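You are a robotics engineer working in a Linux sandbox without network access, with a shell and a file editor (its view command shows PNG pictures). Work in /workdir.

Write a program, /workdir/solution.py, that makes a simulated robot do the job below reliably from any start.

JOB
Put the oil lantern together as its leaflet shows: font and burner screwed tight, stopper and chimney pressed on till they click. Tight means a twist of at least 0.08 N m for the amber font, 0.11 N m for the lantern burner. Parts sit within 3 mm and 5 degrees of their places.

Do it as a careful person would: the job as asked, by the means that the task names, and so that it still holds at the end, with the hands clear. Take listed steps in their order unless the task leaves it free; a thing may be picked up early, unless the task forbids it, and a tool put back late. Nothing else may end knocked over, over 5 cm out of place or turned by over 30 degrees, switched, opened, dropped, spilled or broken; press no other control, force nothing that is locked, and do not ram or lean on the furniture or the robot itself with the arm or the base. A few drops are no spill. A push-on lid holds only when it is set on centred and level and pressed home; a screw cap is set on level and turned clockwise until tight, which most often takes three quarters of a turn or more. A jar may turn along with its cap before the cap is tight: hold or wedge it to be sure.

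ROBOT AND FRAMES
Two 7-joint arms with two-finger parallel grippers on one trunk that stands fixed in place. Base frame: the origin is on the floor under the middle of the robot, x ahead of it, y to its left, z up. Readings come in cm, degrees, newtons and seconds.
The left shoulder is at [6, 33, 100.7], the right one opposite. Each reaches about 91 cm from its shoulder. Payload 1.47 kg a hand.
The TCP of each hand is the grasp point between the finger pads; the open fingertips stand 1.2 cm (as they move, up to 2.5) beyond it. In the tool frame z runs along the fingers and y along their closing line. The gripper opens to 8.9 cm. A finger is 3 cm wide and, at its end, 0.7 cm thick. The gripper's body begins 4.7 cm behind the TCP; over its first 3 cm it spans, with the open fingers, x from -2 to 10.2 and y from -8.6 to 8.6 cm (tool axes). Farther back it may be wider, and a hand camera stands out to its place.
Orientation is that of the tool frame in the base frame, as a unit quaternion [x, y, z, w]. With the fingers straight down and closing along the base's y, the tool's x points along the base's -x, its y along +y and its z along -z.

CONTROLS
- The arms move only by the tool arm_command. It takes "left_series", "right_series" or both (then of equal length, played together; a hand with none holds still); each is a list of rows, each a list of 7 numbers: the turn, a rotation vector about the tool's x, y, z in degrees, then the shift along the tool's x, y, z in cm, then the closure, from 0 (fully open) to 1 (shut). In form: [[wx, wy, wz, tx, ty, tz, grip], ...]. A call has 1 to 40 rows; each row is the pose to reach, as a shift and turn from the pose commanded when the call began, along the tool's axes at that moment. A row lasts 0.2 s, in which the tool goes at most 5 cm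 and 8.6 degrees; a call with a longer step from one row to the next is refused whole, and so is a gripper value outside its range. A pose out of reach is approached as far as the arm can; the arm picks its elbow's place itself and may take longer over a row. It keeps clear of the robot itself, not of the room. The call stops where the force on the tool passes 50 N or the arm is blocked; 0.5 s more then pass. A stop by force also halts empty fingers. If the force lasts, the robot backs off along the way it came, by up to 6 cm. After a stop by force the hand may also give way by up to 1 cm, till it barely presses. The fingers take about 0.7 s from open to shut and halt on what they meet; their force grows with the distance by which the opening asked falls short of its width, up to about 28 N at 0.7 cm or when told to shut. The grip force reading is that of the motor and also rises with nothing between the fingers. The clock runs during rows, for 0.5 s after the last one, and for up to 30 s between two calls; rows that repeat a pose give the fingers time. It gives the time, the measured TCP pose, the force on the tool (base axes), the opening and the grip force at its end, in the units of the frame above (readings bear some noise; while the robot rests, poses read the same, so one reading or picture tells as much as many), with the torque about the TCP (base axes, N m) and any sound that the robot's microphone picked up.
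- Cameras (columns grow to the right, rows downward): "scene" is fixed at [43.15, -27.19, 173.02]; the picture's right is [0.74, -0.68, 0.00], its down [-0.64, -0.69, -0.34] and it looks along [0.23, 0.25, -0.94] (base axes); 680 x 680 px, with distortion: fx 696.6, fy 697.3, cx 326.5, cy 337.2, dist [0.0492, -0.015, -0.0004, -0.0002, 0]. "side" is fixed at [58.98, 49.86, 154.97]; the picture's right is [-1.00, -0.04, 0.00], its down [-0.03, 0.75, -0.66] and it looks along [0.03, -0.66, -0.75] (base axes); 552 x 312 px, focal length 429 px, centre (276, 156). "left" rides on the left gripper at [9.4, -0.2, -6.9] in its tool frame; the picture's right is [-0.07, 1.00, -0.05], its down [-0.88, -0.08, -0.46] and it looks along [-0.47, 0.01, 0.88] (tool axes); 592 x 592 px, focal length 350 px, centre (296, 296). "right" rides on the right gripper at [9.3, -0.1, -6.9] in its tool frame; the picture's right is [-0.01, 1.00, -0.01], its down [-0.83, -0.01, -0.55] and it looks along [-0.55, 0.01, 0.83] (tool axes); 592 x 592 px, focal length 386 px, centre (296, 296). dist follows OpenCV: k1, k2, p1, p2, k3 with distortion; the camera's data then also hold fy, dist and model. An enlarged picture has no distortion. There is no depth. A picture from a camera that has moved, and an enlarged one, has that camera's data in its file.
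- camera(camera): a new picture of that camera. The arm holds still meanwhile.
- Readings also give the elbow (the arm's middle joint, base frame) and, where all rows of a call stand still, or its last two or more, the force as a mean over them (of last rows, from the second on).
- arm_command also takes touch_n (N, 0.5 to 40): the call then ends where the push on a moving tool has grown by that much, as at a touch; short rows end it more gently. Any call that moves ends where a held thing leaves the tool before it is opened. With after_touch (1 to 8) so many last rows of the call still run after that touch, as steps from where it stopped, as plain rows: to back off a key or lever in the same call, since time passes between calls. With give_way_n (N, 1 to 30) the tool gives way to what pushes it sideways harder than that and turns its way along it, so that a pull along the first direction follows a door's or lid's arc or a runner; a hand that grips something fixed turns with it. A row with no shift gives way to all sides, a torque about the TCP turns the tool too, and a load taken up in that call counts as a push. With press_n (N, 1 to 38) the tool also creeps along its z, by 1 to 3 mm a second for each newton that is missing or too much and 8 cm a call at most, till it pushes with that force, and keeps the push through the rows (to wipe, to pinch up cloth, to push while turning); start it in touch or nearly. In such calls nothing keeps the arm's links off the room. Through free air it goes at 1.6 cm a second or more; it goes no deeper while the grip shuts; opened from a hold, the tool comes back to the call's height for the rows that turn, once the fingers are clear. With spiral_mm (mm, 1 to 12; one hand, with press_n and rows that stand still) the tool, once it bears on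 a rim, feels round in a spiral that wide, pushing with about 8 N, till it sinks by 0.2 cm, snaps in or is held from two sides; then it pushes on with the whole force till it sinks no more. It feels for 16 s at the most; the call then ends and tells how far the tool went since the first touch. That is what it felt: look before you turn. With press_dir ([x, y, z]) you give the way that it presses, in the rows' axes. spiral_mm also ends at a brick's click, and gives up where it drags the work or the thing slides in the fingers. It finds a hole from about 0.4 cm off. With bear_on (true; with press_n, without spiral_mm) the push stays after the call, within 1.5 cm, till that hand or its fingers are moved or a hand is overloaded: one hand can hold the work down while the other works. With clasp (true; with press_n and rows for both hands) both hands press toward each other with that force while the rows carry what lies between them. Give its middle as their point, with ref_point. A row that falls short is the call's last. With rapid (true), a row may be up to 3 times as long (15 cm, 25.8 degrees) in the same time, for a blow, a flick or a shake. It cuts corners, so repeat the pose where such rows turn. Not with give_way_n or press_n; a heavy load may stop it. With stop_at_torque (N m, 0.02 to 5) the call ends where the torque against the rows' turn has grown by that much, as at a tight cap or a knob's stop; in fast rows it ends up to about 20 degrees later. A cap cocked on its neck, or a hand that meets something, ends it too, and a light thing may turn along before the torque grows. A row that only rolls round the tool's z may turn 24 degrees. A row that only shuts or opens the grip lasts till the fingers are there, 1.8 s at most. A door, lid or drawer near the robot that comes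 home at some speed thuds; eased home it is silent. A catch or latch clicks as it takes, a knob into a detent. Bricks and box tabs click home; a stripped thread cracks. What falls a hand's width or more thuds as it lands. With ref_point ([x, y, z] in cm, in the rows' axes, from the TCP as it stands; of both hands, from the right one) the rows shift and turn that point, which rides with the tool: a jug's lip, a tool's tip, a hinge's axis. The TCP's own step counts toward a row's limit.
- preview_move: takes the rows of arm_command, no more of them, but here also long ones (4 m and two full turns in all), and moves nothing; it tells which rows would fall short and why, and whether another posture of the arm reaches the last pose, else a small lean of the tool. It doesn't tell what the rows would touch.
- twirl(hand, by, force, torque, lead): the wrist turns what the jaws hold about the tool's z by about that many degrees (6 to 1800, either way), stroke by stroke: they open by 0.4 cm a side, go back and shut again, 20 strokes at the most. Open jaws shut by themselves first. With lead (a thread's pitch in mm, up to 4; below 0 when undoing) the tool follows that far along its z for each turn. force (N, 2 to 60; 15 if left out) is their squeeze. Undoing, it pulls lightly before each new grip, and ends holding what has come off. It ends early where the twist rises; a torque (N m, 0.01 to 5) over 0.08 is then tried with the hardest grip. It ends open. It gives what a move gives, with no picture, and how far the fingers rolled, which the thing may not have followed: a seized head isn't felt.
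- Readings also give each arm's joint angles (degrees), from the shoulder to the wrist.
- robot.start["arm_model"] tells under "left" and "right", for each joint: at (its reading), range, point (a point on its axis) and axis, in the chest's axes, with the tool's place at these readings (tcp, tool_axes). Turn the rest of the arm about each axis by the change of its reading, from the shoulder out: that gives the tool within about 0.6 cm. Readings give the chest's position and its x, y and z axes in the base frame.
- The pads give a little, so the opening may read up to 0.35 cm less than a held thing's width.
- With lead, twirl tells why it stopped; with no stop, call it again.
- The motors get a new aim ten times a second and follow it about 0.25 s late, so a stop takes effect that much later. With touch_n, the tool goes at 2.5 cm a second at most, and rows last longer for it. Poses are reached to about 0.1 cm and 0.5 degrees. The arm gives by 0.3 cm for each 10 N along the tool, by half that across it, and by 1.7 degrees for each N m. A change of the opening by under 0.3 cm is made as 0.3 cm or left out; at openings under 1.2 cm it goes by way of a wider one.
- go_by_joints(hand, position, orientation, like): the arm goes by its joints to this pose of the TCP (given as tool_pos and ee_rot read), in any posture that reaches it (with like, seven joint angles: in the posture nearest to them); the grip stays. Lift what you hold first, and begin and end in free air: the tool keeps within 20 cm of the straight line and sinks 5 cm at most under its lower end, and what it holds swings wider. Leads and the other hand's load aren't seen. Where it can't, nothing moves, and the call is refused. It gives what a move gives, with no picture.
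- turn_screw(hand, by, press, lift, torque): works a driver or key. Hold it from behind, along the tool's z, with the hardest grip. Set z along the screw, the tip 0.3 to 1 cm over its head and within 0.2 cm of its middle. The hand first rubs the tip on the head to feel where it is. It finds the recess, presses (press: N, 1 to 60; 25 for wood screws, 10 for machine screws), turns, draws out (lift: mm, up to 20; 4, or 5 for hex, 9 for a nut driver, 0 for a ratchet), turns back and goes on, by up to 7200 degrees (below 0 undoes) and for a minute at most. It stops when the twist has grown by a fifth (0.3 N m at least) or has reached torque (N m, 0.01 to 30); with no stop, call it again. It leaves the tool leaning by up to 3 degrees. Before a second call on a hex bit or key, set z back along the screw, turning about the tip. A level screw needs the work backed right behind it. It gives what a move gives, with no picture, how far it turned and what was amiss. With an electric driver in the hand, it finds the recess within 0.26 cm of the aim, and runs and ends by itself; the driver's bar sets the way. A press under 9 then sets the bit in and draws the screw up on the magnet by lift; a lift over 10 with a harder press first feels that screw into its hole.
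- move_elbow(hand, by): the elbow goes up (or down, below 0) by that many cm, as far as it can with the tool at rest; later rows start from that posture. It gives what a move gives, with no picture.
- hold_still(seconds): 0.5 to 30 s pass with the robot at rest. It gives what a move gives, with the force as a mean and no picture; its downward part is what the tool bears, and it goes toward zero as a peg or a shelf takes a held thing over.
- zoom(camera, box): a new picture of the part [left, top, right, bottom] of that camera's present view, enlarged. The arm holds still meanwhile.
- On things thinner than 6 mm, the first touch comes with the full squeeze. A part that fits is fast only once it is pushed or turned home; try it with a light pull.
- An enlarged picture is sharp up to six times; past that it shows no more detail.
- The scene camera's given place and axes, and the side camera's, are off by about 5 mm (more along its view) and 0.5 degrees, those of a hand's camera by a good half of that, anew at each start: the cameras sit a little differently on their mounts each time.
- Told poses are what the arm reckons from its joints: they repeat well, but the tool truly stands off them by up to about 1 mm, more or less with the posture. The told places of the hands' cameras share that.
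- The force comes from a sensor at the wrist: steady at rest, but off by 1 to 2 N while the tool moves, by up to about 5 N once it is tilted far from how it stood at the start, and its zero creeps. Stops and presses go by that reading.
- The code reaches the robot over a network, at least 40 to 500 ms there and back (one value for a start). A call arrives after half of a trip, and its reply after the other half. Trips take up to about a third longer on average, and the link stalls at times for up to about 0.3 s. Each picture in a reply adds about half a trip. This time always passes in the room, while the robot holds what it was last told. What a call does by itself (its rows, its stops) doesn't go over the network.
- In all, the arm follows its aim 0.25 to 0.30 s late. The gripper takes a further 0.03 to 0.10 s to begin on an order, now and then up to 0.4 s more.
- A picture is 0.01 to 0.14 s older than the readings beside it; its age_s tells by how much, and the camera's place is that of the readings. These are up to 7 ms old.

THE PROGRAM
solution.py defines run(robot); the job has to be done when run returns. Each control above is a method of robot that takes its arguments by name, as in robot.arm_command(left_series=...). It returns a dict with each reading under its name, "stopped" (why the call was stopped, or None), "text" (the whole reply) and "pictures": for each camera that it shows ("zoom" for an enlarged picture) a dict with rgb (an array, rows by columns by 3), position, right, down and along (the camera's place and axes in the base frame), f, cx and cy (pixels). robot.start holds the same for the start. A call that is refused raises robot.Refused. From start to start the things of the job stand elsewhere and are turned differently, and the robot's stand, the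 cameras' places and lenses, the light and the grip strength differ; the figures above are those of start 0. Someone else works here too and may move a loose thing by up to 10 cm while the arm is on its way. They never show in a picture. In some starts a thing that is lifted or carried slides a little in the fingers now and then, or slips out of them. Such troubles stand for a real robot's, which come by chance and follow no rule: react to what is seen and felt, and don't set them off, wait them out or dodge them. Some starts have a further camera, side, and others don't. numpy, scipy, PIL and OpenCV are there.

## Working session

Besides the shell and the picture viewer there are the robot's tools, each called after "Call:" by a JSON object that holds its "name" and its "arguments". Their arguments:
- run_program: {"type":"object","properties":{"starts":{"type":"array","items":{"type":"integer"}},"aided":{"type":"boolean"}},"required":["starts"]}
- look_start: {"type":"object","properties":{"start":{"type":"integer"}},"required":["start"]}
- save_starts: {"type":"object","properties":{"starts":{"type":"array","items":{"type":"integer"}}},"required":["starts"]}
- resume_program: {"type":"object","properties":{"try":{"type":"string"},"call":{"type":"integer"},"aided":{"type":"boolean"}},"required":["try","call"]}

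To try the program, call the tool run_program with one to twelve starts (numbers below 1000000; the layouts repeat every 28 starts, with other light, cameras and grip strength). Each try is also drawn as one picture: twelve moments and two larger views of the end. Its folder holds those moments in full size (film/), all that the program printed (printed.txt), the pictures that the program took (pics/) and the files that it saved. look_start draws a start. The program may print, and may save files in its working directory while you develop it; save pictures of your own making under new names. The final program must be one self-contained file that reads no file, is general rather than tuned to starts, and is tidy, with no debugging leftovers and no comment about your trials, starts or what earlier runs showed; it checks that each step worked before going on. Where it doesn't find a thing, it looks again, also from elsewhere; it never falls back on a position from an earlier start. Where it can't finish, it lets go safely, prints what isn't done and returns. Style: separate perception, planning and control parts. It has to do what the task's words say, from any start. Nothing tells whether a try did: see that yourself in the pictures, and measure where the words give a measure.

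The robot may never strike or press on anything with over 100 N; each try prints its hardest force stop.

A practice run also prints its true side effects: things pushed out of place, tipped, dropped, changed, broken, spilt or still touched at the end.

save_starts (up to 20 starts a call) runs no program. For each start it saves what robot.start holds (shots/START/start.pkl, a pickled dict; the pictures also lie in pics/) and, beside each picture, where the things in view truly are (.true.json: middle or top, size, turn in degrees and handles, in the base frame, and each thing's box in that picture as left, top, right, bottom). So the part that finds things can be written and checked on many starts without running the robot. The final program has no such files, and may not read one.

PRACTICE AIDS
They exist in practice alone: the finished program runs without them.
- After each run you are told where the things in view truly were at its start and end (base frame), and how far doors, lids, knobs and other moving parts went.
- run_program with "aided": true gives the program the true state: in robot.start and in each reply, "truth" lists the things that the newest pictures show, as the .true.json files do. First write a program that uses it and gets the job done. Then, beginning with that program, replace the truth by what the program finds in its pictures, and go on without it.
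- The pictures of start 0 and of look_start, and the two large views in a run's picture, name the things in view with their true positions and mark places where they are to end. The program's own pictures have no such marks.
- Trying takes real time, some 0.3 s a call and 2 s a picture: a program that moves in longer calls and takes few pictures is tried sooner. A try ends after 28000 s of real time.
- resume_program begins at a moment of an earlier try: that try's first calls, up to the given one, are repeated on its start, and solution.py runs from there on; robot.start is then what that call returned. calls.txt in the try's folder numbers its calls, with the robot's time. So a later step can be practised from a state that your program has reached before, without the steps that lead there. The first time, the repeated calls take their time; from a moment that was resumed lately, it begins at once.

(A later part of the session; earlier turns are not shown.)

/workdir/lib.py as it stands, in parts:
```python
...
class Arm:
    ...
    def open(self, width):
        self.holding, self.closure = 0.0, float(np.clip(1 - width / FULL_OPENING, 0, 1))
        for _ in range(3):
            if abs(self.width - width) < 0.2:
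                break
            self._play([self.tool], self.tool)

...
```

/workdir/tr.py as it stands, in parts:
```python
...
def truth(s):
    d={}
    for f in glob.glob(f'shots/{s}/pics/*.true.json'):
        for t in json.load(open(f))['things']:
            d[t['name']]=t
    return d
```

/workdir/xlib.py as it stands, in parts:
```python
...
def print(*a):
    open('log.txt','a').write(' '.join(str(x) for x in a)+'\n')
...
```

```bash
cd /workdir && cat src/f_plan.py src/g_control.py; cat dev.py; cat st.py; cat ed.py
```

```text
# ----------------------------------------------------------------------------------------
# Planning
# ----------------------------------------------------------------------------------------

def hand_axes(azimuth, tilt):
    """Fingers down with the camera toward azimuth, the fingers leaning that way by tilt."""
    return rotation(azimuth * UP) @ rotation([0, -tilt, 0]) @ np.diag([1.0, -1.0, -1.0])


def grips(name, scale):
    """Ways to hold an upright part: a cost and the part's pose in the tool frame, the cheapest first."""
    part, ways = PARTS[name], []
    sides = (-1, 1) if part.aside else (0,)
    for tilt, tips, across, side in itertools.product(range(0, 56, 5), part.tips, part.across, sides):
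        if part.aside:
            x, higher = 0.0, -np.sin(np.radians(tilt))
        else:
            x = min(across, -tilt / 30) if across <= 0 else across
            x = max(x, -0.8)
            higher = (1.35 + x) * np.sin(np.radians(tilt))
        if abs(higher) < 0.46:
            axes = hand_axes(0, tilt)
            edge = [x, side * part.aside * scale, fingertip(part.width * scale)]
            cost = tilt + 12 * part.tips.index(tips) + 4 * part.across.index(across)
            ways.append((cost, Pose((tips * scale + higher) * UP - axes @ edge, axes).inverse()))
    return sorted(ways, key=lambda way: way[0])


def set_upright(tool, grip, place):
    """The tool pose nearest to tool in its turn that stands the held part upright on place."""
    R = swing((tool @ grip).axis, UP) @ tool.R
    return Pose(place - R @ grip.p, R)


def taut(values):
    """The lowest arch that lies over all the values."""
    arch = np.array(values, float)
    for i, j in itertools.combinations(range(len(arch)), 2):
        arch[i:j + 1] = np.maximum(arch[i:j + 1], np.linspace(values[i], values[j], j - i + 1))
    return arch


@dataclass
class Transfer:
    """Where to take a part, where to set it down, and how far it can then be turned clockwise."""
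    cost: float
    grip: Pose
    pick: Pose
    place: Pose
    sweep: float


class Planner:
    """Plans the poses and paths of one arm."""
    WRIST_BEHIND = 24.68
    WRIST_ASIDE = 7.6
    STRETCH = 64.85
    MOST_ROLL = 145

    def __init__(self, shoulder):
        self.shoulder = shoulder

    def outward(self, point):
        return azimuth_of(point - self.shoulder)

    def roll(self, tool):
        """How far the camera is turned from pointing away from the shoulder."""
        return wrap(azimuth_of(tool.R[:, 1]) + 90 - self.outward(tool.p))

    def slack(self, tool):
        """How much farther the arm could stretch."""
        x, y, z = tool.into(self.shoulder)
        return self.STRETCH - np.hypot(np.hypot(x, y) - self.WRIST_ASIDE, z + self.WRIST_BEHIND)

    def rest(self):
        side = np.sign(self.shoulder[1])
        return Pose(self.shoulder + [22, 9 * side, 7.5], hand_axes(10 * side, 0))

    def leaned(self, tool, angle):
        return tool.turned(rotation(angle * heading(self.outward(tool.p) - 90)), tool.p)

    def _lift_and_lean(self, bench, tool, cloud, margin):
        """How far to raise a pose till the cloud is over all things, and to lean it to stay in reach."""
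        for lean in range(0, 31, 2):
            pose = self.leaned(tool, lean)
            points = pose.out(cloud)
            lift = max(0.0, (bench.skyline(points, margin) - points[:, 2]).max())
            if self.slack(pose.shifted(lift * UP)) > 0.5:
                break
        return lift, lean

    def above(self, bench, tool, cloud, margin=1.5):
        lift, lean = self._lift_and_lean(bench, tool, cloud, margin)
        return self.leaned(tool, lean).shifted(lift * UP)

    def line(self, start, roll, end):
        """Poses from start to end; the wrist, now at roll, turns the way that its range allows."""
        turn = self.outward(end.p) + self.roll(end) - self.outward(start.p) - roll
        rest = turn_of(rotation(-turn * UP) @ end.R @ start.R.T)
        count = int(max(np.linalg.norm(end.p - start.p) / 1.0, abs(turn) / 6, np.linalg.norm(rest) / 4)) + 2
        return [Pose(start.p + k * (end.p - start.p), rotation(k * turn * UP) @ rotation(k * rest) @ start.R)
                for k in np.linspace(0, 1, count)]

    def route(self, bench, start, roll, end, cloud, margin, low):
        """A path from start to end over what is in the way; a low one keeps near the table where it can."""
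        line = self.line(start, roll, end)
        if low:
            bottom = min(start.p[2], end.p[2])
            line[1:-1] = [pose.shifted((bottom - pose.p[2]) * UP) for pose in line[1:-1]]
        lifts, leans = np.transpose([self._lift_and_lean(bench, pose, cloud, margin) for pose in line])
        heights, steps = lifts + [pose.p[2] for pose in line], np.arange(len(line))
        if low:
            heights = (heights - 2.5 * (abs(steps - steps[:, None]) - 1).clip(0)).max(1)
        return [self.leaned(Pose(np.r_[pose.p[:2], height], pose.R), lean)
                for pose, height, lean in zip(line, heights if low else taut(heights), taut(leans))] + [end]

    def awkwardness(self, tool, cloud, bodies, lift):
        """The cost of working at a pose that is come to from lift above; infinite if it can't be done."""
        slack, roll = min(self.slack(tool), self.slack(tool.shifted(lift * UP))), abs(self.roll(tool))
        if slack < 0.4 or roll > self.MOST_ROLL:
            return np.inf
        points = tool.out(cloud)
        gap = min((shape.clearance(pose.into(points)).min() for shape, pose in bodies if flat(pose.p - tool.p) < 25),
                  default=1.0)
        if gap < 0.1:
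            return np.inf
        return 0.06 * roll + 5 * max(0.0, 2.0 - slack) + 100 * max(0.0, 0.4 - gap)

    def _best_turn(self, pose, turns, grip, cloud, bodies, lift, sweep=0):
        """Cost, tool pose and free clockwise sweep for the best of the turns, which are 10 degrees apart."""
        tools = [pose @ Pose(np.zeros(3), rotation(turn * UP)) @ grip.inverse() for turn in turns]
        costs = np.array([self.awkwardness(tool, cloud, bodies, lift) for tool in tools])
        options = [(np.take(costs, range(k - steps, k + 1), mode="wrap").max() + 0.25 * (sweep - 10 * steps),
                    tool, 10 * steps) for k, tool in enumerate(tools) for steps in range(sweep // 10 + 1)]
        return min(options, key=lambda option: option[0])

    def transfer(self, bench, name, goal, turns=range(0, 360, 10), lift=1.0, sweep=0):
        """The best way to bring a part to goal, turned by one of turns; its cost may be infinite."""
        part = PARTS[name]
        cloud = hand_cloud(part.width * bench.scale + 2 * part.room)
        here = bench.bodies()
        there = bench.bodies(without=bench.lantern if name in bench.lantern else [name])
        between_spokes = [a + b for a in (0, 120, 240) for b in (0, -10, 10, -20, 20)]
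        best = None
        for cost, grip in grips(name, bench.scale):
            if best is not None and cost >= best.cost:
                break
            taking, pick, _ = self._best_turn(bench.poses[name], between_spokes if part.aside else range(0, 360, 10),
                                              grip, cloud, here, 2.5)
            if best is None or cost + taking < best.cost:
                grip = pick.inverse() @ bench.poses[name]
                setting, place, free = self._best_turn(goal, turns, grip, cloud, there, lift, sweep)
                if best is None or cost + taking + setting < best.cost:
                    best = Transfer(cost + taking + setting, grip, pick, place, free)
        return best

    def fitting(self, bench, name):
        """The transfer of a part to its seat on the lantern."""
        part = PARTS[name]
        goal = facing(Pose(bench.seat(name)), azimuth_of(bench.pose(part.host).R[:, 0]))
        turns = [a + b for a in (0, 120, 240) for b in (0, -15, 15, -30, 30)] if part.aside else range(0, 360, 10)
        top = max(bench.poses[other].p[2] + bench.shapes[other].height for other in bench.lantern)
        return self.transfer(bench, name, goal, turns, top + 2 - goal.p[2], 160 if part.torque else 0)

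    def straight_down(self, bench, name, point, width, across=0.0):
        """The best upright pose with the fingertips round or on a point of a part."""
        grip = Pose(np.array([across, 0, fingertip(width)]), hand_axes(0, 0).T)
        cost, tool, _ = self._best_turn(Pose(point), range(0, 360, 10), grip, hand_cloud(width),
                                        bench.bodies(without=[name]), 1.0)
        if np.isinf(cost):
            raise Trouble(f"the hand can't stand upright over the {name}")
        return tool

    def viewpoint(self, bench, name, tool, cloud, camera_at, load):
        """A pose near tool from which the hand's camera sees a part past the load (shape and grip)."""
        shape, target = bench.shapes[name], bench.pose(name)
        others = [body for body in bench.bodies() if body[0] is not shape]
        poses = [self.above(bench, tool.shifted(-back * heading(azimuth_of(tool.R[:, 0]))), cloud) for back in range(13)]
        counts = np.array([len(camera_at(pose).visible_edges(shape, target, [(load[0], pose @ load[1]), *others])[0])
                           * (self.slack(pose) > 0.3) for pose in poses])
        return poses[np.argmax(counts >= 0.88 * counts.max())]

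    def looking_at(self, point, distance, tilt=12, bank=0, roll=0, aside=(2.5, 0)):
        """A pose with the point that far before the hand, as near to these angles as the arm reaches."""
        for k in np.linspace(0, 1, 21):
            axes = hand_axes(self.outward(point), tilt + k * (55 - tilt)) @ rotation([bank, 0, 0]) @ rotation(roll * UP)
            tool = Pose(point - axes @ [*aside, distance], axes)
            if self.slack(tool) > 1.5:
                break
        return tool

    def calibration_poses(self, point):
        views = [(19, 12, 0, 0, (0, 10)), (19, 12, 0, 0, (0, -10)), (23, 15, 28), (23, 15, -28), (25, 42),
                 (20, -8), (20, 12, 0, -110), (30, 12), (20, 12, 0, 110), (18, 12)]
        return [self.looking_at(point, *view) for view in views]

    def site(self, bench, farthest, wishes):
        """The best place for the lantern: near enough, and with the wished gaps to the loose parts."""
        now, radius = bench.poses["foot"].p, max(bench.shapes[name].radius for name in bench.lantern)
        ticks = np.arange(-30, 30.1, 0.25)
        places = now + np.stack(np.meshgrid(ticks, ticks, 0.0), -1).reshape(-1, 3)
        inside = -(places[:, :2] @ bench.border[:, :2].T + bench.border[:, 2]).max(1)
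        gaps = [(bench.off_holder(places) - bench.shapes["foot"].radius, 1.0)]
        gaps += [(flat(places - pose.p) - bench.shapes[name].radius - radius, wishes.get(name, 1.5))
                 for name, pose in bench.poses.items() if name not in bench.lantern]
        cost = 0.02 * flat(places - now) + 0.3 * (flat(places - now) > 0) + 10 * np.maximum(3.5 - inside, 0)
        cost += 0.5 * np.maximum(flat(places - self.shoulder) - farthest, 0) ** 2
        for gap, wish in gaps:
            cost += 2 * np.maximum(1 - gap / wish, 0) ** 2 + 100 * np.maximum(0.6 - gap, 0)
        return places[cost.argmin()]


# ----------------------------------------------------------------------------------------
# Control
# ----------------------------------------------------------------------------------------

class Arm:
    """Moves one arm and reads its senses."""
    GIVE = np.array([0.025, 0.025, 0.065])

    def __init__(self, robot, side):
        self.robot, self.side = robot, side
        self.reply = robot.start
        self.model = robot.start["arm_model"][side]
        self.chest = Pose(np.array(robot.start["chest position"]), np.transpose(robot.start["chest axes"]))
        self.offsets = np.zeros(7)
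        self.shoulder = self.axes[0, 0]
        self.roll_sign = -np.sign(self.axes[-1, 1] @ self.tool.axis)
        self.closure = 0.0
        self.holding = 0.0
        self.clicks = 0
        self.zero = self.force

    def _reading(self, name):
        return np.array(self.reply[f"{self.side}_{name}"], float)

    @property
    def axes(self):
        return joint_axes(self.chest, self.model, self._reading("joint angles"))

    @property
    def error(self):
        return misreading(self.axes, self.offsets)

    @property
    def tool(self):
        return self.error @ Pose(self._reading("tool_pos"), Rotation.from_quat(self._reading("ee_rot")).as_matrix())

    @property
    def width(self):
        return float(self._reading("gripper_width"))

    @property
    def force(self):
        return self._reading("mean force" if f"{self.side}_mean force" in self.reply else "ft_force")

    @property
    def push(self):
        """The force on the tool since it was last tared."""
        return self.force - self.zero

    @property
    def twist(self):
        return float(self._reading("moment")[2])

    @property
    def wrist(self):
        return self.roll_sign * self._reading("joint angles")[-1]

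    def _call(self, control, **arguments):
        try:
            self.reply = getattr(self.robot, control)(**arguments)
        except self.robot.Refused as refusal:
            raise Trouble(f"the robot refused a move: {refusal}") from refusal
        heard = str(self.reply.get("heard") or "")
        self.clicks += "snap" in heard or "click" in heard
        if self.holding and (self.width < 0.7 * self.holding or "left the tool" in str(self.reply["stopped"])):
            self.holding = 0.0
            raise Slipped("a part slipped out of the fingers")
        return self.reply["stopped"]

    def _play(self, poses, base, **options):
        rows = [[*turn_of(base.R.T @ pose.R), *base.into(pose.p), self.closure] for pose in poses]
        return self._call("arm_command", **{f"{self.side}_series": np.array(rows).tolist()}, **options)

    def follow(self, path, stride=3.5, **options):
        """Goes through the poses at up to stride a row, and tells why it stopped early, if it did."""
        path = [self.tool, *path]
        legs = [(a, b.p - a.p, turn_of(b.R @ a.R.T)) for a, b in zip(path, path[1:])]
        marks = np.cumsum([0.0] + [max(np.linalg.norm(shift) / stride, np.linalg.norm(turn) / 7.5, 1e-6)
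                                   for _, shift, turn in legs])
        steps = np.ones(int(np.ceil(marks[-1])))
        if not options and marks[-1] > 0.3:
            steps = np.r_[0.3, 0.6, steps, 0.6, 0.3]
        rows = []
        for at in np.interp(np.cumsum(steps) / steps.sum() * marks[-1], marks, range(len(marks))):
            leg = min(int(at), len(legs) - 1)
            start, shift, turn = legs[leg]
            rows.append(Pose(start.p + (at - leg) * shift, rotation((at - leg) * turn) @ start.R))
        rows = [path[0], *rows, path[-1], path[-1]]
        for first in range(1, len(rows), 40):
            stopped = self._play(rows[first:first + 40], rows[first - 1], **options)
            if stopped:
                return stopped
        return None

    def go(self, path, stride=3.5):
        stopped = self.follow(path, stride)
        if stopped:
            self.wait()
            raise Trouble(f"the arm was stopped: {stopped}")

    def settle(self, pose):
        """Takes out what the sticking joints leave of the sideways error."""
        for _ in range(4):
            error = self.tool.p - pose.p
            if flat(error) < 0.04:
                break
            self.go([pose.shifted([0.15, 0.15, 0.3]), pose.shifted(0.03 * unit(error))], 0.5)

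    def shift(self, by, stride=1.5):
        self.go([self.tool.shifted(by)], stride)

    def wait(self):
        self._call("hold_still", seconds=0.5)

    def tare(self):
        self.zero = self.force

    def lower(self, distance, stride, touch=3.0):
        """Goes straight down, and tells whether it touched something."""
        stopped = self.follow([self.tool.shifted(-distance * UP)], stride, touch_n=touch)
        if stopped:
            self.wait()
        return bool(stopped)

    def press(self, force, travel):
        """Pushes down ever harder, yielding sideways, up to that force, that travel or a click."""
        clicks, bottom = self.clicks, self.tool.p[2] - travel
        for _ in range(4 + int(force / 2.5)):
            push = self.push
            if self.clicks > clicks or self.tool.p[2] < bottom or (push[2] > force - 1 and flat(push) < 2):
                break
            self.shift(self.GIVE * [*push[:2], -np.clip(force - push[2], -5, 5)])

    def unload(self, force=0.0):
        """Backs off till the tool bears no more than that force."""
        for _ in range(8):
            push = self.push - force * UP
            if push[2] < 1.0 and flat(push) < 1.2:
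                break
            self.shift(self.GIVE * [*push[:2], np.clip(0.8 * push[2], 0, 12)])

    def _bearing_down(self, force):
        return dict(press_n=force, press_dir=(-UP @ self.tool.R).tolist())

    def feel_in(self):
        self._play([self.tool] * 3, self.tool, spiral_mm=4, **self._bearing_down(6))

    def turn(self, about, angle, step, force, **options):
        """Turns clockwise about an upright axis while bearing down; tells why it stopped early."""
        axis, count = -UP @ self.tool.R, int(np.ceil(angle / step))
        rows = [[*(axis * angle * k / count), 0, 0, 0, self.closure] for k in range(1, count + 1)]
        pivot = self.tool.into([*about[:2], self.tool.p[2]])
        return self._call("arm_command", **{f"{self.side}_series": np.array(rows).tolist()}, ref_point=pivot.tolist(),
                          **self._bearing_down(force), **options)

    def tighten(self, torque, force, most=70):
        """Turns clockwise by steps while bearing down, and tells whether the twist came to torque."""
        slack, turned = self.twist, 0.0
        self.press(force, 0.3)
        while self.twist - slack < torque and turned < most:
            step = 1.0 + turned / 8
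            self.go([self.tool.turned(rotation(-step * UP), self.tool.p)])
            turned += step
        return self.twist - slack >= torque

    def twirl(self, angle, torque):
        self.holding = 0.0
        stopped = self._call("twirl", hand=self.side, by=angle, force=15, torque=torque, lead=1.4)
        self.closure = 1 - self.width / FULL_OPENING
        return stopped

    def open(self, width):
        self.holding, self.closure = 0.0, float(np.clip(1 - width / FULL_OPENING, 0, 1))
        for _ in range(3):
            if abs(self.width - width) < 0.2:
                break
            self._play([self.tool], self.tool)

    def shut(self):
        self.closure = 1.0
        self._play([self.tool] * 3, self.tool)
        self.holding = self.width

    def swing_to(self, pose):
        """Goes by the joints, into a posture with the elbow up."""
        self._call("go_by_joints", hand=self.side, position=pose.p.tolist(),
                   orientation=Rotation.from_matrix(pose.R).as_quat().tolist(), like=[0, -30, 0, 130, 0, 60, 0])


# ---- development log (not part of the final program)
import pickle as _pk, traceback as _tb, time as _time, zlib as _z
_S = dict(n=0, fits=[], job=None, T={})
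def _log(*a):
    with np.printoptions(precision=2, suppress=True, linewidth=200):
        open('log.txt', 'a').write(' '.join(('%.2f' % x) if isinstance(x, (float, np.floating)) else str(x) for x in a) + '\n')
class _Robot:
    def __init__(s, r): s.r = r; s.start = r.start; s.Refused = r.Refused
    def __getattr__(s, k):
        def f(**a):
            _S['n'] += 1
            d = getattr(s.r, k)(**a)
            for t in d.get('truth') or []:
                o = _S['T'].get(t['name']); _S['T'][t['name']] = t
                if o is None or np.abs(np.subtract(o['centre'], t['centre'])).max() > .15 or abs(o['tilt'] - t['tilt']) > 1:
                    if 'peg l' not in t['name']: _log('      TRUE', t['name'], t['centre'], 'tilt', t['tilt'], 'z', t['foot_top_z'])
            return d
        return f
_oc = Arm._call
def _call(s, c, **a):
    try: return _oc(s, c, **a)
    finally:
        r = s.reply; rows = a.get(s.side + '_series')
        ex = [l for l in r['text'].split('\n') if not l.startswith(('left_', 'right_', 'chest', 't:', 'right joints', 'left joints'))]
        who = [f.name for f in _tb.extract_stack()[:-1] if f.name not in ('w', '_play', 'follow', 'go', 'run', '_run', 'fit', '<module>')][-2:]
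        _log('    #%d' % _S['n'], r['t'], '/'.join(who), len(rows) if rows else '', s.tool.p, 'F', s.push.round(1), 'M', s.twist, 'w', s.width, 'j7 %d' % s.wrist, ' '.join(ex)[:200])
Arm._call = _call
def _wrap(cls, k, show=None):
    o = getattr(cls, k)
    def w(s, *a, **kw):
        if cls is Job: _S['job'] = s; _log('>', k, *[x for x in a if isinstance(x, str)], *[x.p for x in a if isinstance(x, Pose)])
        try: r = o(s, *a, **kw)
        except Trouble as e:
            if not hasattr(e, 'logged'): e.logged = 1; _log('!!', k, type(e).__name__, e)
            raise
        if show: show(s, r, *a)
        return r
    setattr(cls, k, w)
for _k in 'prepare survey take move_lantern set_on screw press_home check fit reach_down recover put_back stand_up use search'.split():
    if hasattr(Job, _k): _wrap(Job, _k)
_wrap(Arm, 'tighten', lambda s, r, *a: _log('  TIGHT', r, s.twist))
_wrap(Eye, 'locate')
_wrap(Job, 'insert', lambda s, r, n, home, *a: _log('  INSERT', n, r, 'left', s.arm.tool.p - home.p - PARTS[n].short * s.bench.scale * UP, 'F', s.arm.push))
_wrap(Job, 'calibrate', lambda s, r, *a: _log('  CAL', s.arm.side, '%.4f' % r[0], r[1], s.eye.correction.p, turn_of(s.eye.correction.R)))
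_wrap(Planner, 'transfer', lambda s, r, b, n, *a: _log('  plan', n, 'cost', r.cost, 'tilt %d' % round(180 - r.pick.lean), 'roll %d %d' % (s.roll(r.pick), s.roll(r.place)), 'slack', s.slack(r.pick), s.slack(r.place), 'sweep', r.sweep))
_wrap(Eye, 'held', lambda s, r, b, n, g: _log('  HELD', n, r.p - g.p, turn_of(r.R @ g.R.T)))
_of = fit_pose
def fit_pose(view, shape, guesses, span, rise=0.07, lean=0.01, others=(), **kw):
    pose, share = _of(view, shape, guesses, span, rise, lean, others, **kw)
    nm = lambda sh: min(KIT, key=lambda n: abs(np.log(np.max(KIT[n]['section'], 0) / [sh.radius, sh.height])).sum() + abs(len(KIT[n]['section']) - len(sh.section)))
    g = guesses[len(guesses) // 2]
    _log('  fit[%d]' % len(_S['fits']), _tb.extract_stack()[-2].name, nm(shape), 'share', share, pose.p, 'd', pose.p - g.p, 'lean', pose.lean)
    P = lambda p: (p.p, p.R)
    _S['fits'].append(dict(crc=_z.crc32(view.rgb.tobytes()), cam=P(view.pose), f=view.f, c=view.centre, hand=view.hand and (P(view.hand[0]), view.hand[1]), name=nm(shape), scale=shape.radius / np.max(KIT[nm(shape)]['section'], 0)[0], by=_tb.extract_stack()[-2].name,
        guesses=[P(g) for g in guesses], span=span, rise=rise, lean=lean, others=[(nm(s), P(p)) for s, p in others], pose=P(pose), share=share))
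    return pose, share
_os = solve_mount
def solve_mount(x):
    r = _os(x)
    if r: _log('  residuals', np.array([np.linalg.norm((misreading(a, r[1]) @ t @ r[0] @ Pose(s.p * r[2], s.R)).p - r[3]) for a, t, s in x]), 'dq', r[1])
    else: _log('!! solve_mount disagrees')
    return r
_run = run
def run(robot):
    t = _time.process_time()
    try: _run(_Robot(robot))
    except Exception: _log('!! CRASH', _tb.format_exc())
    _log('END done', _S['job'] and _S['job'].done, 'cpu', _time.process_time() - t)
    _pk.dump(_S['fits'], open('fits.pkl', 'wb'))
import glob,re,sys
for f in sorted(glob.glob('runs/%s*/log.txt'%sys.argv[1])):
    o=[]
    for l in open(f):
        if 'HELD' in l:
            v=[float(x) for x in re.findall(r'-?\d+\.\d*(?:e[-+]\d+)?',l)]
            if max(map(abs,v[:2]))>.2 or abs(v[2])>.12 or max(map(abs,v[3:]))>2: o.append(re.sub(' +',' ',l.strip()))
        elif l.startswith('!!') and not l.startswith('!! locate') or re.search('INSERT.*False|TIGHT False',l): o.append(re.sub(' +',' ',l.strip())[:110])
        elif re.search('heard: (?!snap)',l): o.append(l[l.index('heard'):].strip())
        elif l.startswith('END'): o.append('END %d'%(l.count("'")//2))
    print(f[5:-8],' | '.join(o))
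def sub(f,a,b,n=1):
    f=path(f); s=open(f).read(); assert s.count(a)>=1,(f,a); assert n==0 or s.count(a)==1,("many",f,a); open(f,'w').write(s.replace(a,b))
def between(f,a,b,new):
    f=path(f); s=open(f).read(); i=s.index(a); j=s.index(b,i+1) if b else len(s); open(f,'w').write(s[:i]+new+s[j:])
def path(f):
    import glob
    return glob.glob('src/'+f+'_*.py')[0] if len(f)==1 else f
```

```bash
cd /workdir && ls runs | tail -15; ls runs/022_start13; cat tr.py; python3 - <<'E'
from tr import *
import numpy as np
T=[truth(s) for s in range(68)]
print(type(T[0]), list(T[0])[:30] if isinstance(T[0],dict) else T[0][:2])
E
```

```text
021_start7
021_start8
021_start9
022_start10
022_start12
022_start13
022_start14
022_start15
022_start16
022_start17
022_start18
022_start20
022_start21
022_start22
022_start23
calls.txt
film
film.png
fits.pkl
log.txt
pics
printed.txt
solution.py
import json,glob,pickle
def truth(s):
    d={}
    for f in glob.glob(f'shots/{s}/pics/*.true.json'):
        for t in json.load(open(f))['things']:
            d[t['name']]=t
    return d
<class 'dict'> ['lantern foot', 'shade ring', 'round wick', 'flame spreader', 'opal shade', 'amber font', 'filler stopper', 'lantern burner', 'glass chimney', 'burner holder', 'red peg light', 'yellow peg light', 'blue peg light']
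```

View /workdir/runs/022_start13/film.png

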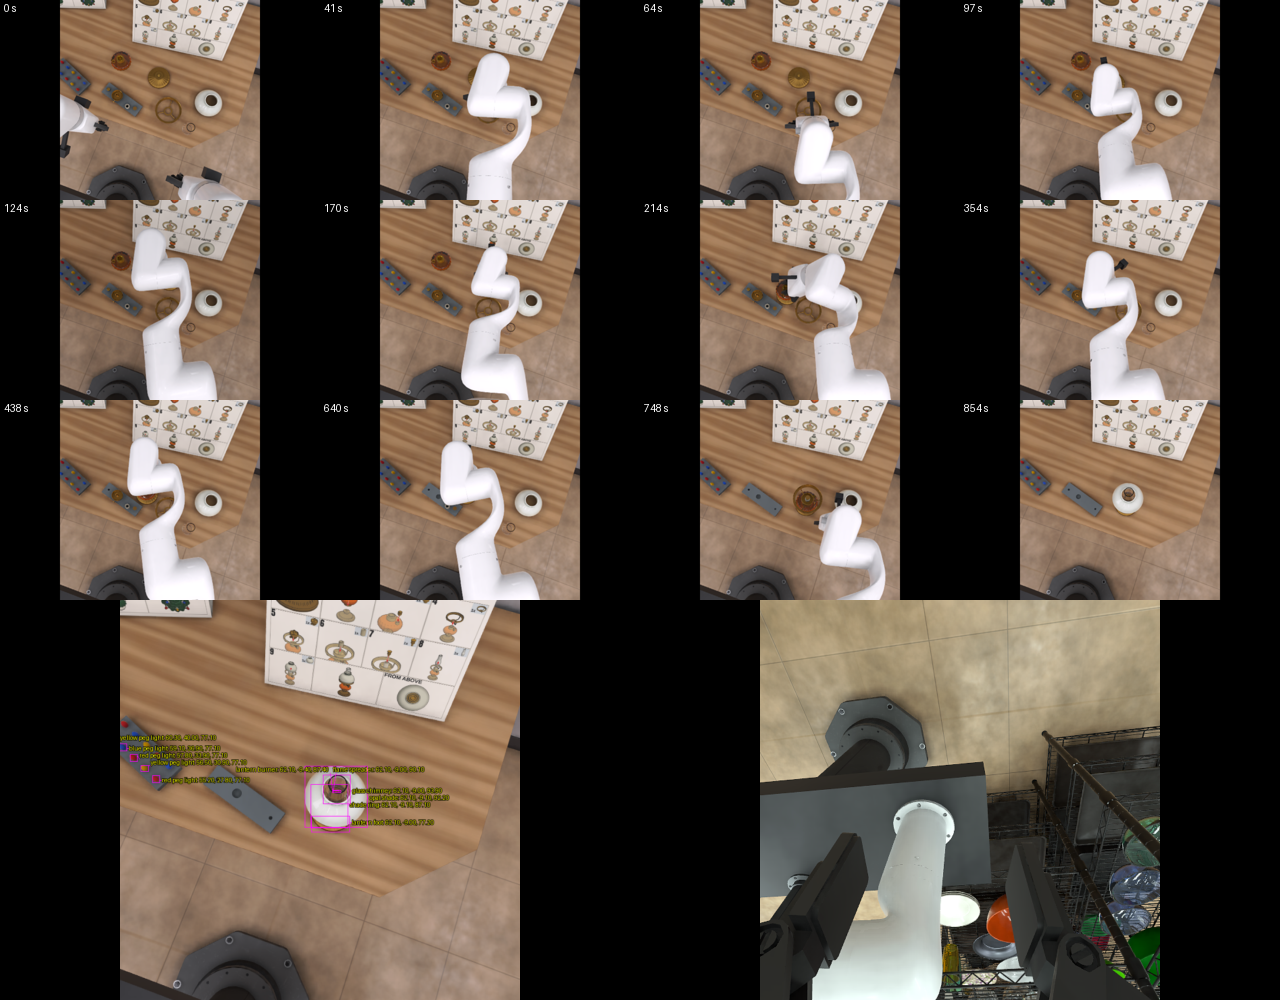

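```bash
cd /workdir && python3 - <<'E'
from tr import *
import numpy as np
np.set_printoptions(precision=1,suppress=True)
T=[truth(s) for s in range(68)]
for n in T[0]:
    c=np.array([t[n]['centre'] for t in T if n in t]); print(n,len(c),c.min(0),c.max(0))
print(np.sort([t['lantern foot']['foot_top_z'][0] for t in T]))
E
cat runs/022_start13/printed.txt | head; grep -n -B12 -A12 '!!' runs/022_start13/log.txt | cut -c1-200 | head -70
```

```text
lantern foot 68 [ 68.9 -24.3  75.4] [76.1 -2.  77.2]
shade ring 68 [ 52.3 -24.1  75. ] [61.6  8.9 76.8]
round wick 68 [53.1 -6.  75.3] [68.5 20.3 77.1]
flame spreader 68 [ 53.6 -10.1  74.7] [66.4 18.3 76.6]
opal shade 68 [ 47.9 -39.8  77.2] [78.1 10.5 79.1]
amber font 68 [ 65.5 -39.4  76.6] [83.6 15.8 78.5]
filler stopper 68 [53.   2.9 74.4] [76.7 29.  76.2]
lantern burner 68 [54.1 -2.  76.1] [72.7 25.4 78. ]
glass chimney 68 [ 45.4 -37.6  79.5] [65.3  2.  81.5]
burner holder 66 [54.4 -3.6 73.6] [71.6 23.7 75.5]
red peg light 62 [52.5 12.8 75.3] [68.6 37.  77.2]
yellow peg light 61 [52.8 15.6 75.3] [68.  36.2 77.2]
blue peg light 60 [55.  15.3 75.3] [69.  41.8 77.2]
[73.1 73.1 73.2 73.2 73.2 73.2 73.2 73.2 73.2 73.4 73.4 73.4 73.5 73.5
 73.7 73.7 73.7 73.7 73.7 73.7 73.7 73.7 73.7 73.9 73.9 73.9 73.9 73.9
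 73.9 73.9 73.9 74.  74.  74.  74.  74.  74.  74.  74.1 74.1 74.2 74.2
 74.3 74.3 74.4 74.4 74.4 74.5 74.5 74.5 74.5 74.5 74.7 74.7 74.7 74.7
 74.7 74.8 74.8 74.8 74.8 74.8 74.8 74.8 74.8 74.8 75.  75. ]
60-    #43 84.30 hover/travel 25 [72.25 -2.22 82.66] F [0.3 0.3 0.3] M 0.00 w 4.99 j7 5 
61-  fit[21] locate foot share 0.90 [72.13 -2.01 74.9 ] d [ 0.01  0.1  -0.05] lean 0.00
62-  plan foot cost 8.86 tilt 5 roll 4 0 slack 1.47 7.94 sweep 0
63-> reach_down [72.09 -2.04 80.12]
64-    #45 86.00 reach_down/travel 3 [72.06 -2.08 81.97] F [0.  0.3 0.2] M 0.00 w 4.99 j7 5 
65-    #46 88.40 reach_down/settle 8 [72.06 -2.03 81.97] F [0.1 0.3 0.1] M 0.00 w 4.99 j7 5 
66-    #47 90.50 reach_down/lower 7 [72.06 -2.02 80.16] F [-0.1  0.1 -0.1] M 0.01 w 4.99 j7 5 
67-    #48 92.00 take/shut 3 [72.08 -2.04 80.17] F [ 0.1 -0.4  0.4] M -0.04 w 3.36 j7 5 
68-      TRUE lantern foot [72.1, -2.0, 78.1] tilt 0 z [75.8, 80.4]
69-    #49 94.40 move_lantern/shift 8 [72.08 -2.03 81.02] F [-0.1  0.2 -5. ] M -0.01 w 3.36 j7 5 
70-      TRUE lantern foot [68.9, -0.8, 77.2] tilt 0 z [75.0, 79.5]
71-    #50 96.60 move_lantern/travel 10 [64.86 -0.33 80.88] F [0.1 0.7 0.3] M -0.01 w 0.00 j7 2 stopped in row 7 (right hand): the held thing left the tool; the commanded pose is now the measured one
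72:!! move_lantern Slipped a part slipped out of the fingers
73-> put_back
74-    #51 97.70 let_go/open 1 [64.86 -0.33 80.89] F [-0.1  0.1  0.1] M -0.01 w 1.22 j7 2 
75-    #52 100.00 let_go/rise 8 [64.84 -0.31 83.54] F [-0.1  0.2  0.3] M -0.01 w 1.22 j7 2 
76-> survey
77-    #53 102.60 hover/travel 9 [64.8  -0.31 93.95] F [-0.4  0.2  0.1] M -0.01 w 1.22 j7 1 
78-    #54 108.00 park/travel 23 [ 28.1  -42.1  108.11] F [ 0.1  0.1 -0.1] M 0.00 w 1.22 j7 -6 
79-  fit[22] confirm ring share 0.81 [ 59.7  -10.7   74.98] d [-0.1  -0.1   0.03] lean 0.00
80-  fit[23] confirm shade share 0.84 [ 68.4  -25.25  74.95] d [-0.   -0.05 -0.  ] lean 0.00
81-  fit[24] confirm font share 0.91 [72.65 15.02 74.95] d [ 0.05  0.02 -0.  ] lean 0.00
82-  fit[25] find_filler filler share 0.90 [70.98 17.47 79.56] d [ 1.3   2.44 -0.01] lean 0.00
83-  fit[26] confirm foot share 0.80 [68.86 -0.92 74.95] d [ 0.06  0.08 -0.  ] lean 0.00
84-  fit[27] confirm chimney share 1.00 [ 55.23 -20.51  74.95] d [ 0.03  0.09 -0.  ] lean 0.00
85-  fit[28] confirm burner share 0.87 [58.3  11.05 75.35] d [-0.1   0.05 -0.  ] lean 0.00
86-  fit[29] confirm wick share 0.98 [55.57  5.74 76.01] d [-0.   -0.04 -0.  ] lean 0.00
87-  fit[30] confirm spreader share 0.92 [55.81  2.49 75.35] d [-0.04  0.01 -0.  ] lean 0.00
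88-  fit[31] confirm stopper share 0.74 [59.74 15.98 75.49] d [-0.04 -0.09 -0.  ] lean 0.00
89-> fit font
90-> move_lantern [63.86  0.08 74.95]
91-> take foot
92-    #66 115.20 take/open 1 [ 28.11 -42.09 108.1 ] F [ 0.3  0.2 -0. ] M 0.00 w 4.99 j7 -6 
93-  plan foot cost 2.57 tilt 0 roll 2 0 slack 1.73 5.65 sweep 0
94-      TRUE lantern foot [72.8, -6.8, 77.2] tilt 0 z [75.0, 79.5]
95-    #67 121.00 hover/travel 25 [68.96 -0.95 82.55] F [0.3 0.4 0.4] M 0.00 w 4.99 j7 3 
96-  fit[32] locate foot share 0.07 [68.94 -1.82 74.95] d [ 0.07 -0.89  0.  ] lean 0.00
97:!! locate Lost the foot is not where it was
98-    #69 123.90 hover/travel 9 [68.99 -0.94 92.18] F [0.1 0.1 0.3] M 0.00 w 4.99 j7 3 
99-    #70 126.20 hover/travel 8 [64.2  -3.35 92.12] F [-0.   0.2  0. ] M -0.02 w 4.99 j7 2 
100-  fit[33] locate foot share 0.06 [69.17 -1.41 74.95] d [ 0.31 -0.49 -0.  ] lean 0.00
101:!! locate Lost the foot is not where it was
102-    #72 127.80 hover/travel 3 [64.16 -3.34 92.55] F [0.1 0.2 0.2] M -0.01 w 4.99 j7 2 
103-    #73 132.00 hover/travel 17 [67.09 -4.56 92.56] F [-0.   0.2  0.2] M -0.02 w 4.99 j7 79 
104-  fit[34] locate foot share 0.06 [68.55 -0.45 74.95] d [-0.32  0.47  0.  ] lean 0.00
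105:!! locate Lost the foot is not where it was
106-    #75 133.60 hover/travel 3 [67.09 -4.56 92.56] F [0.1 0.3 0.2] M -0.02 w 4.99 j7 79 
107-    #76 140.00 hover/travel 28 [64.87 -0.22 92.56] F [-0.   0.2  0. ] M -0.02 w 4.99 j7 -74 
108-  fit[35] locate foot share 0.07 [67.24  0.67 74.96] d [-1.62  1.59  0.01] lean 0.00
109:!! locate Lost the foot is not where it was
110-> put_back
111-    #78 141.70 let_go/rise 3 [64.87 -0.22 92.57] F [0.  0.1 0.2] M -0.02 w 4.99 j7 -74 
112-> survey
113-    #79 143.80 hover/travel 7 [64.84 -0.21 93.99] F [ 0.2  0.2 -0.1] M -0.02 w 4.99 j7 -75 
114-    #80 149.20 park/travel 23 [ 27.97 -42.02 107.99] F [0.3 0.  0.2] M 0.00 w 4.99 j7 -20 
115-  fit[36] confirm ring share 0.81 [ 59.7  -10.7   74.98] d [-0.1  -0.1   0.03] lean 0.00
116-  fit[37] confirm shade share 0.84 [ 68.4  -25.25  74.95] d [-0.   -0.05 -0.  ] lean 0.00
117-  fit[38] confirm font share 0.91 [72.65 15.02 74.95] d [ 0.05  0.02 -0.  ] lean 0.00
118-  fit[39] find_filler filler share 0.90 [70.98 17.47 79.56] d [ 1.3   2.44 -0.01] lean 0.00
119-  fit[40] confirm foot share 0.82 [72.78 -6.86 74.94] d [ 0.18  0.14 -0.01] lean 0.00
120-  fit[41] confirm chimney share 1.00 [ 55.23 -20.51  74.95] d [ 0.03  0.09 -0.  ] lean 0.00
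121-  fit[42] confirm burner share 0.87 [58.3  11.05 75.35] d [-0.1   0.05 -0.  ] lean 0.00
```

```bash
cd /workdir && cp lib.py lib_022.py && for f in runs/02[12]_start*/log.txt; do python3 - "$f" <<'E'
import sys,re
f=sys.argv[1]; last={}; step=''; part=''
for l in open(f):
    if l.startswith('> '):
        if re.match('> (take|prepare|move_lantern|screw|check|survey|press_home)',l): step=l.strip()
        if l.startswith('> take'): part=l.split()[2]
    m=re.match(r'\s+TRUE (.*?) \[(.*?)\] tilt (\d+)',l)
    if m:
        n=m[1]; c=[float(x) for x in m[2].split(',')]
        if n in last and abs(c[2]-last[n][2])<.15 and ((c[0]-last[n][0])**2+(c[1]-last[n][1])**2)>4 and abs(c[2]-first[n])<.15: print(f[5:-8],n,last[n],c,step)
        if not last: first={}
        first.setdefault(n,c[2]); last[n]=c
    if 'left the tool' in l: print(f[5:-8],'   DROP',step,l[:90].strip())
E
done; cat sl; cat fv.py
```

```text
021_start1 amber font [75.5, 5.9, 76.9] [77.4, 12.8, 76.9] > take font
021_start4    DROP > take font #65 112.60 insert/travel 9 [ 70.38 -19.55  88.08] F [ 0.1 -0.1  0.2] M 0.01 w 0.00 j7
021_start5 shade ring [53.7, -16.2, 76.7] [54.4, -11.5, 76.7] > take ring
022_start13    DROP > take foot #50 96.60 move_lantern/travel 10 [64.86 -0.33 80.88] F [0.1 0.7 0.3] M -0.01 w 0.00 j7
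022_start13 lantern foot [68.9, -0.8, 77.2] [72.8, -6.8, 77.2] > take foot
022_start14 shade ring [55.0, -5.4, 76.7] [58.1, -1.3, 76.7] > take ring
022_start15 amber font [74.8, -0.1, 78.3] [84.6, 4.4, 78.3] > take font
022_start16 amber font [78.9, 2.6, 78.2] [79.4, 11.8, 78.2] > take font
022_start20 opal shade [69.2, -35.7, 78.2] [76.5, -29.4, 78.2] > take chimney
022_start23 amber font [71.8, 2.2, 77.1] [76.0, -1.1, 77.1] > take font
#!/bin/bash
cd /workdir; date; ./sm $(ls runs | tail -1 | cut -c1-3) "$1"
"""fv.py run:idx ... -> draws the logged fits; importable: loadfit(run,idx)"""
import sys,glob,pickle,zlib,functools
from lib import *
from ds import sheet
@functools.lru_cache(None)
def fits(run): return pickle.load(open(glob.glob(f'runs/{run}')[0]+'/fits.pkl','rb'))
@functools.lru_cache(None)
def crcs(run): return {zlib.crc32(cv2.imread(f)[:,:,::-1].tobytes()):f for f in glob.glob(f'runs/{run}/pics/*.png')}
@functools.lru_cache(None)
def shp(n,k): return Shape(k,**KIT[n])
def loadfit(run,i):
    f=dict(fits(run)[i]); R=f['cam'][1]
    pic=dict(rgb=cv2.imread(crcs(run)[f['crc']])[:,:,::-1].copy(),position=f['cam'][0],right=R[:,0],down=R[:,1],along=R[:,2],f=f['f'],cx=f['c'][0]+.5,cy=f['c'][1]+.5)
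    f['view']=View(pic,Pose(np.zeros(3)),f['hand'] and (Pose(*f['hand'][0]),f['hand'][1])); k=round(f['scale'],4)
    f['shape']=shp(f['name'],k); f['guesses']=[Pose(*g) for g in f['guesses']]; f['others']=[(shp(n,k),Pose(*p)) for n,p in f['others']]; f['pose']=Pose(*f['pose']); return f
def draw(f,pose=None,text=''):
    v=f['view']; im=v.rgb[:,:,::-1].copy(); pose=pose or f['pose']
    for u in v.project(pose.out(v.visible_edges(f['shape'],pose,f['others'])[0])): cv2.circle(im,tuple(int(x) for x in np.round(u*16)),22,(255,0,255),-1,cv2.LINE_AA,4)
    cv2.putText(im,text or '%s %s %.2f'%(f['by'],f['name'],f['share']),(5,28),0,.9,(0,255,0),2); return im
if __name__=='__main__':
    ims=[]
    for a in sys.argv[3:]:
        r,I=a.split(':'); r=r.replace('_','_start')
        ims+=[draw(loadfit(r,int(i))) for i in I.split(',')]
    sheet(ims,int(sys.argv[1]),int(sys.argv[2]))
```

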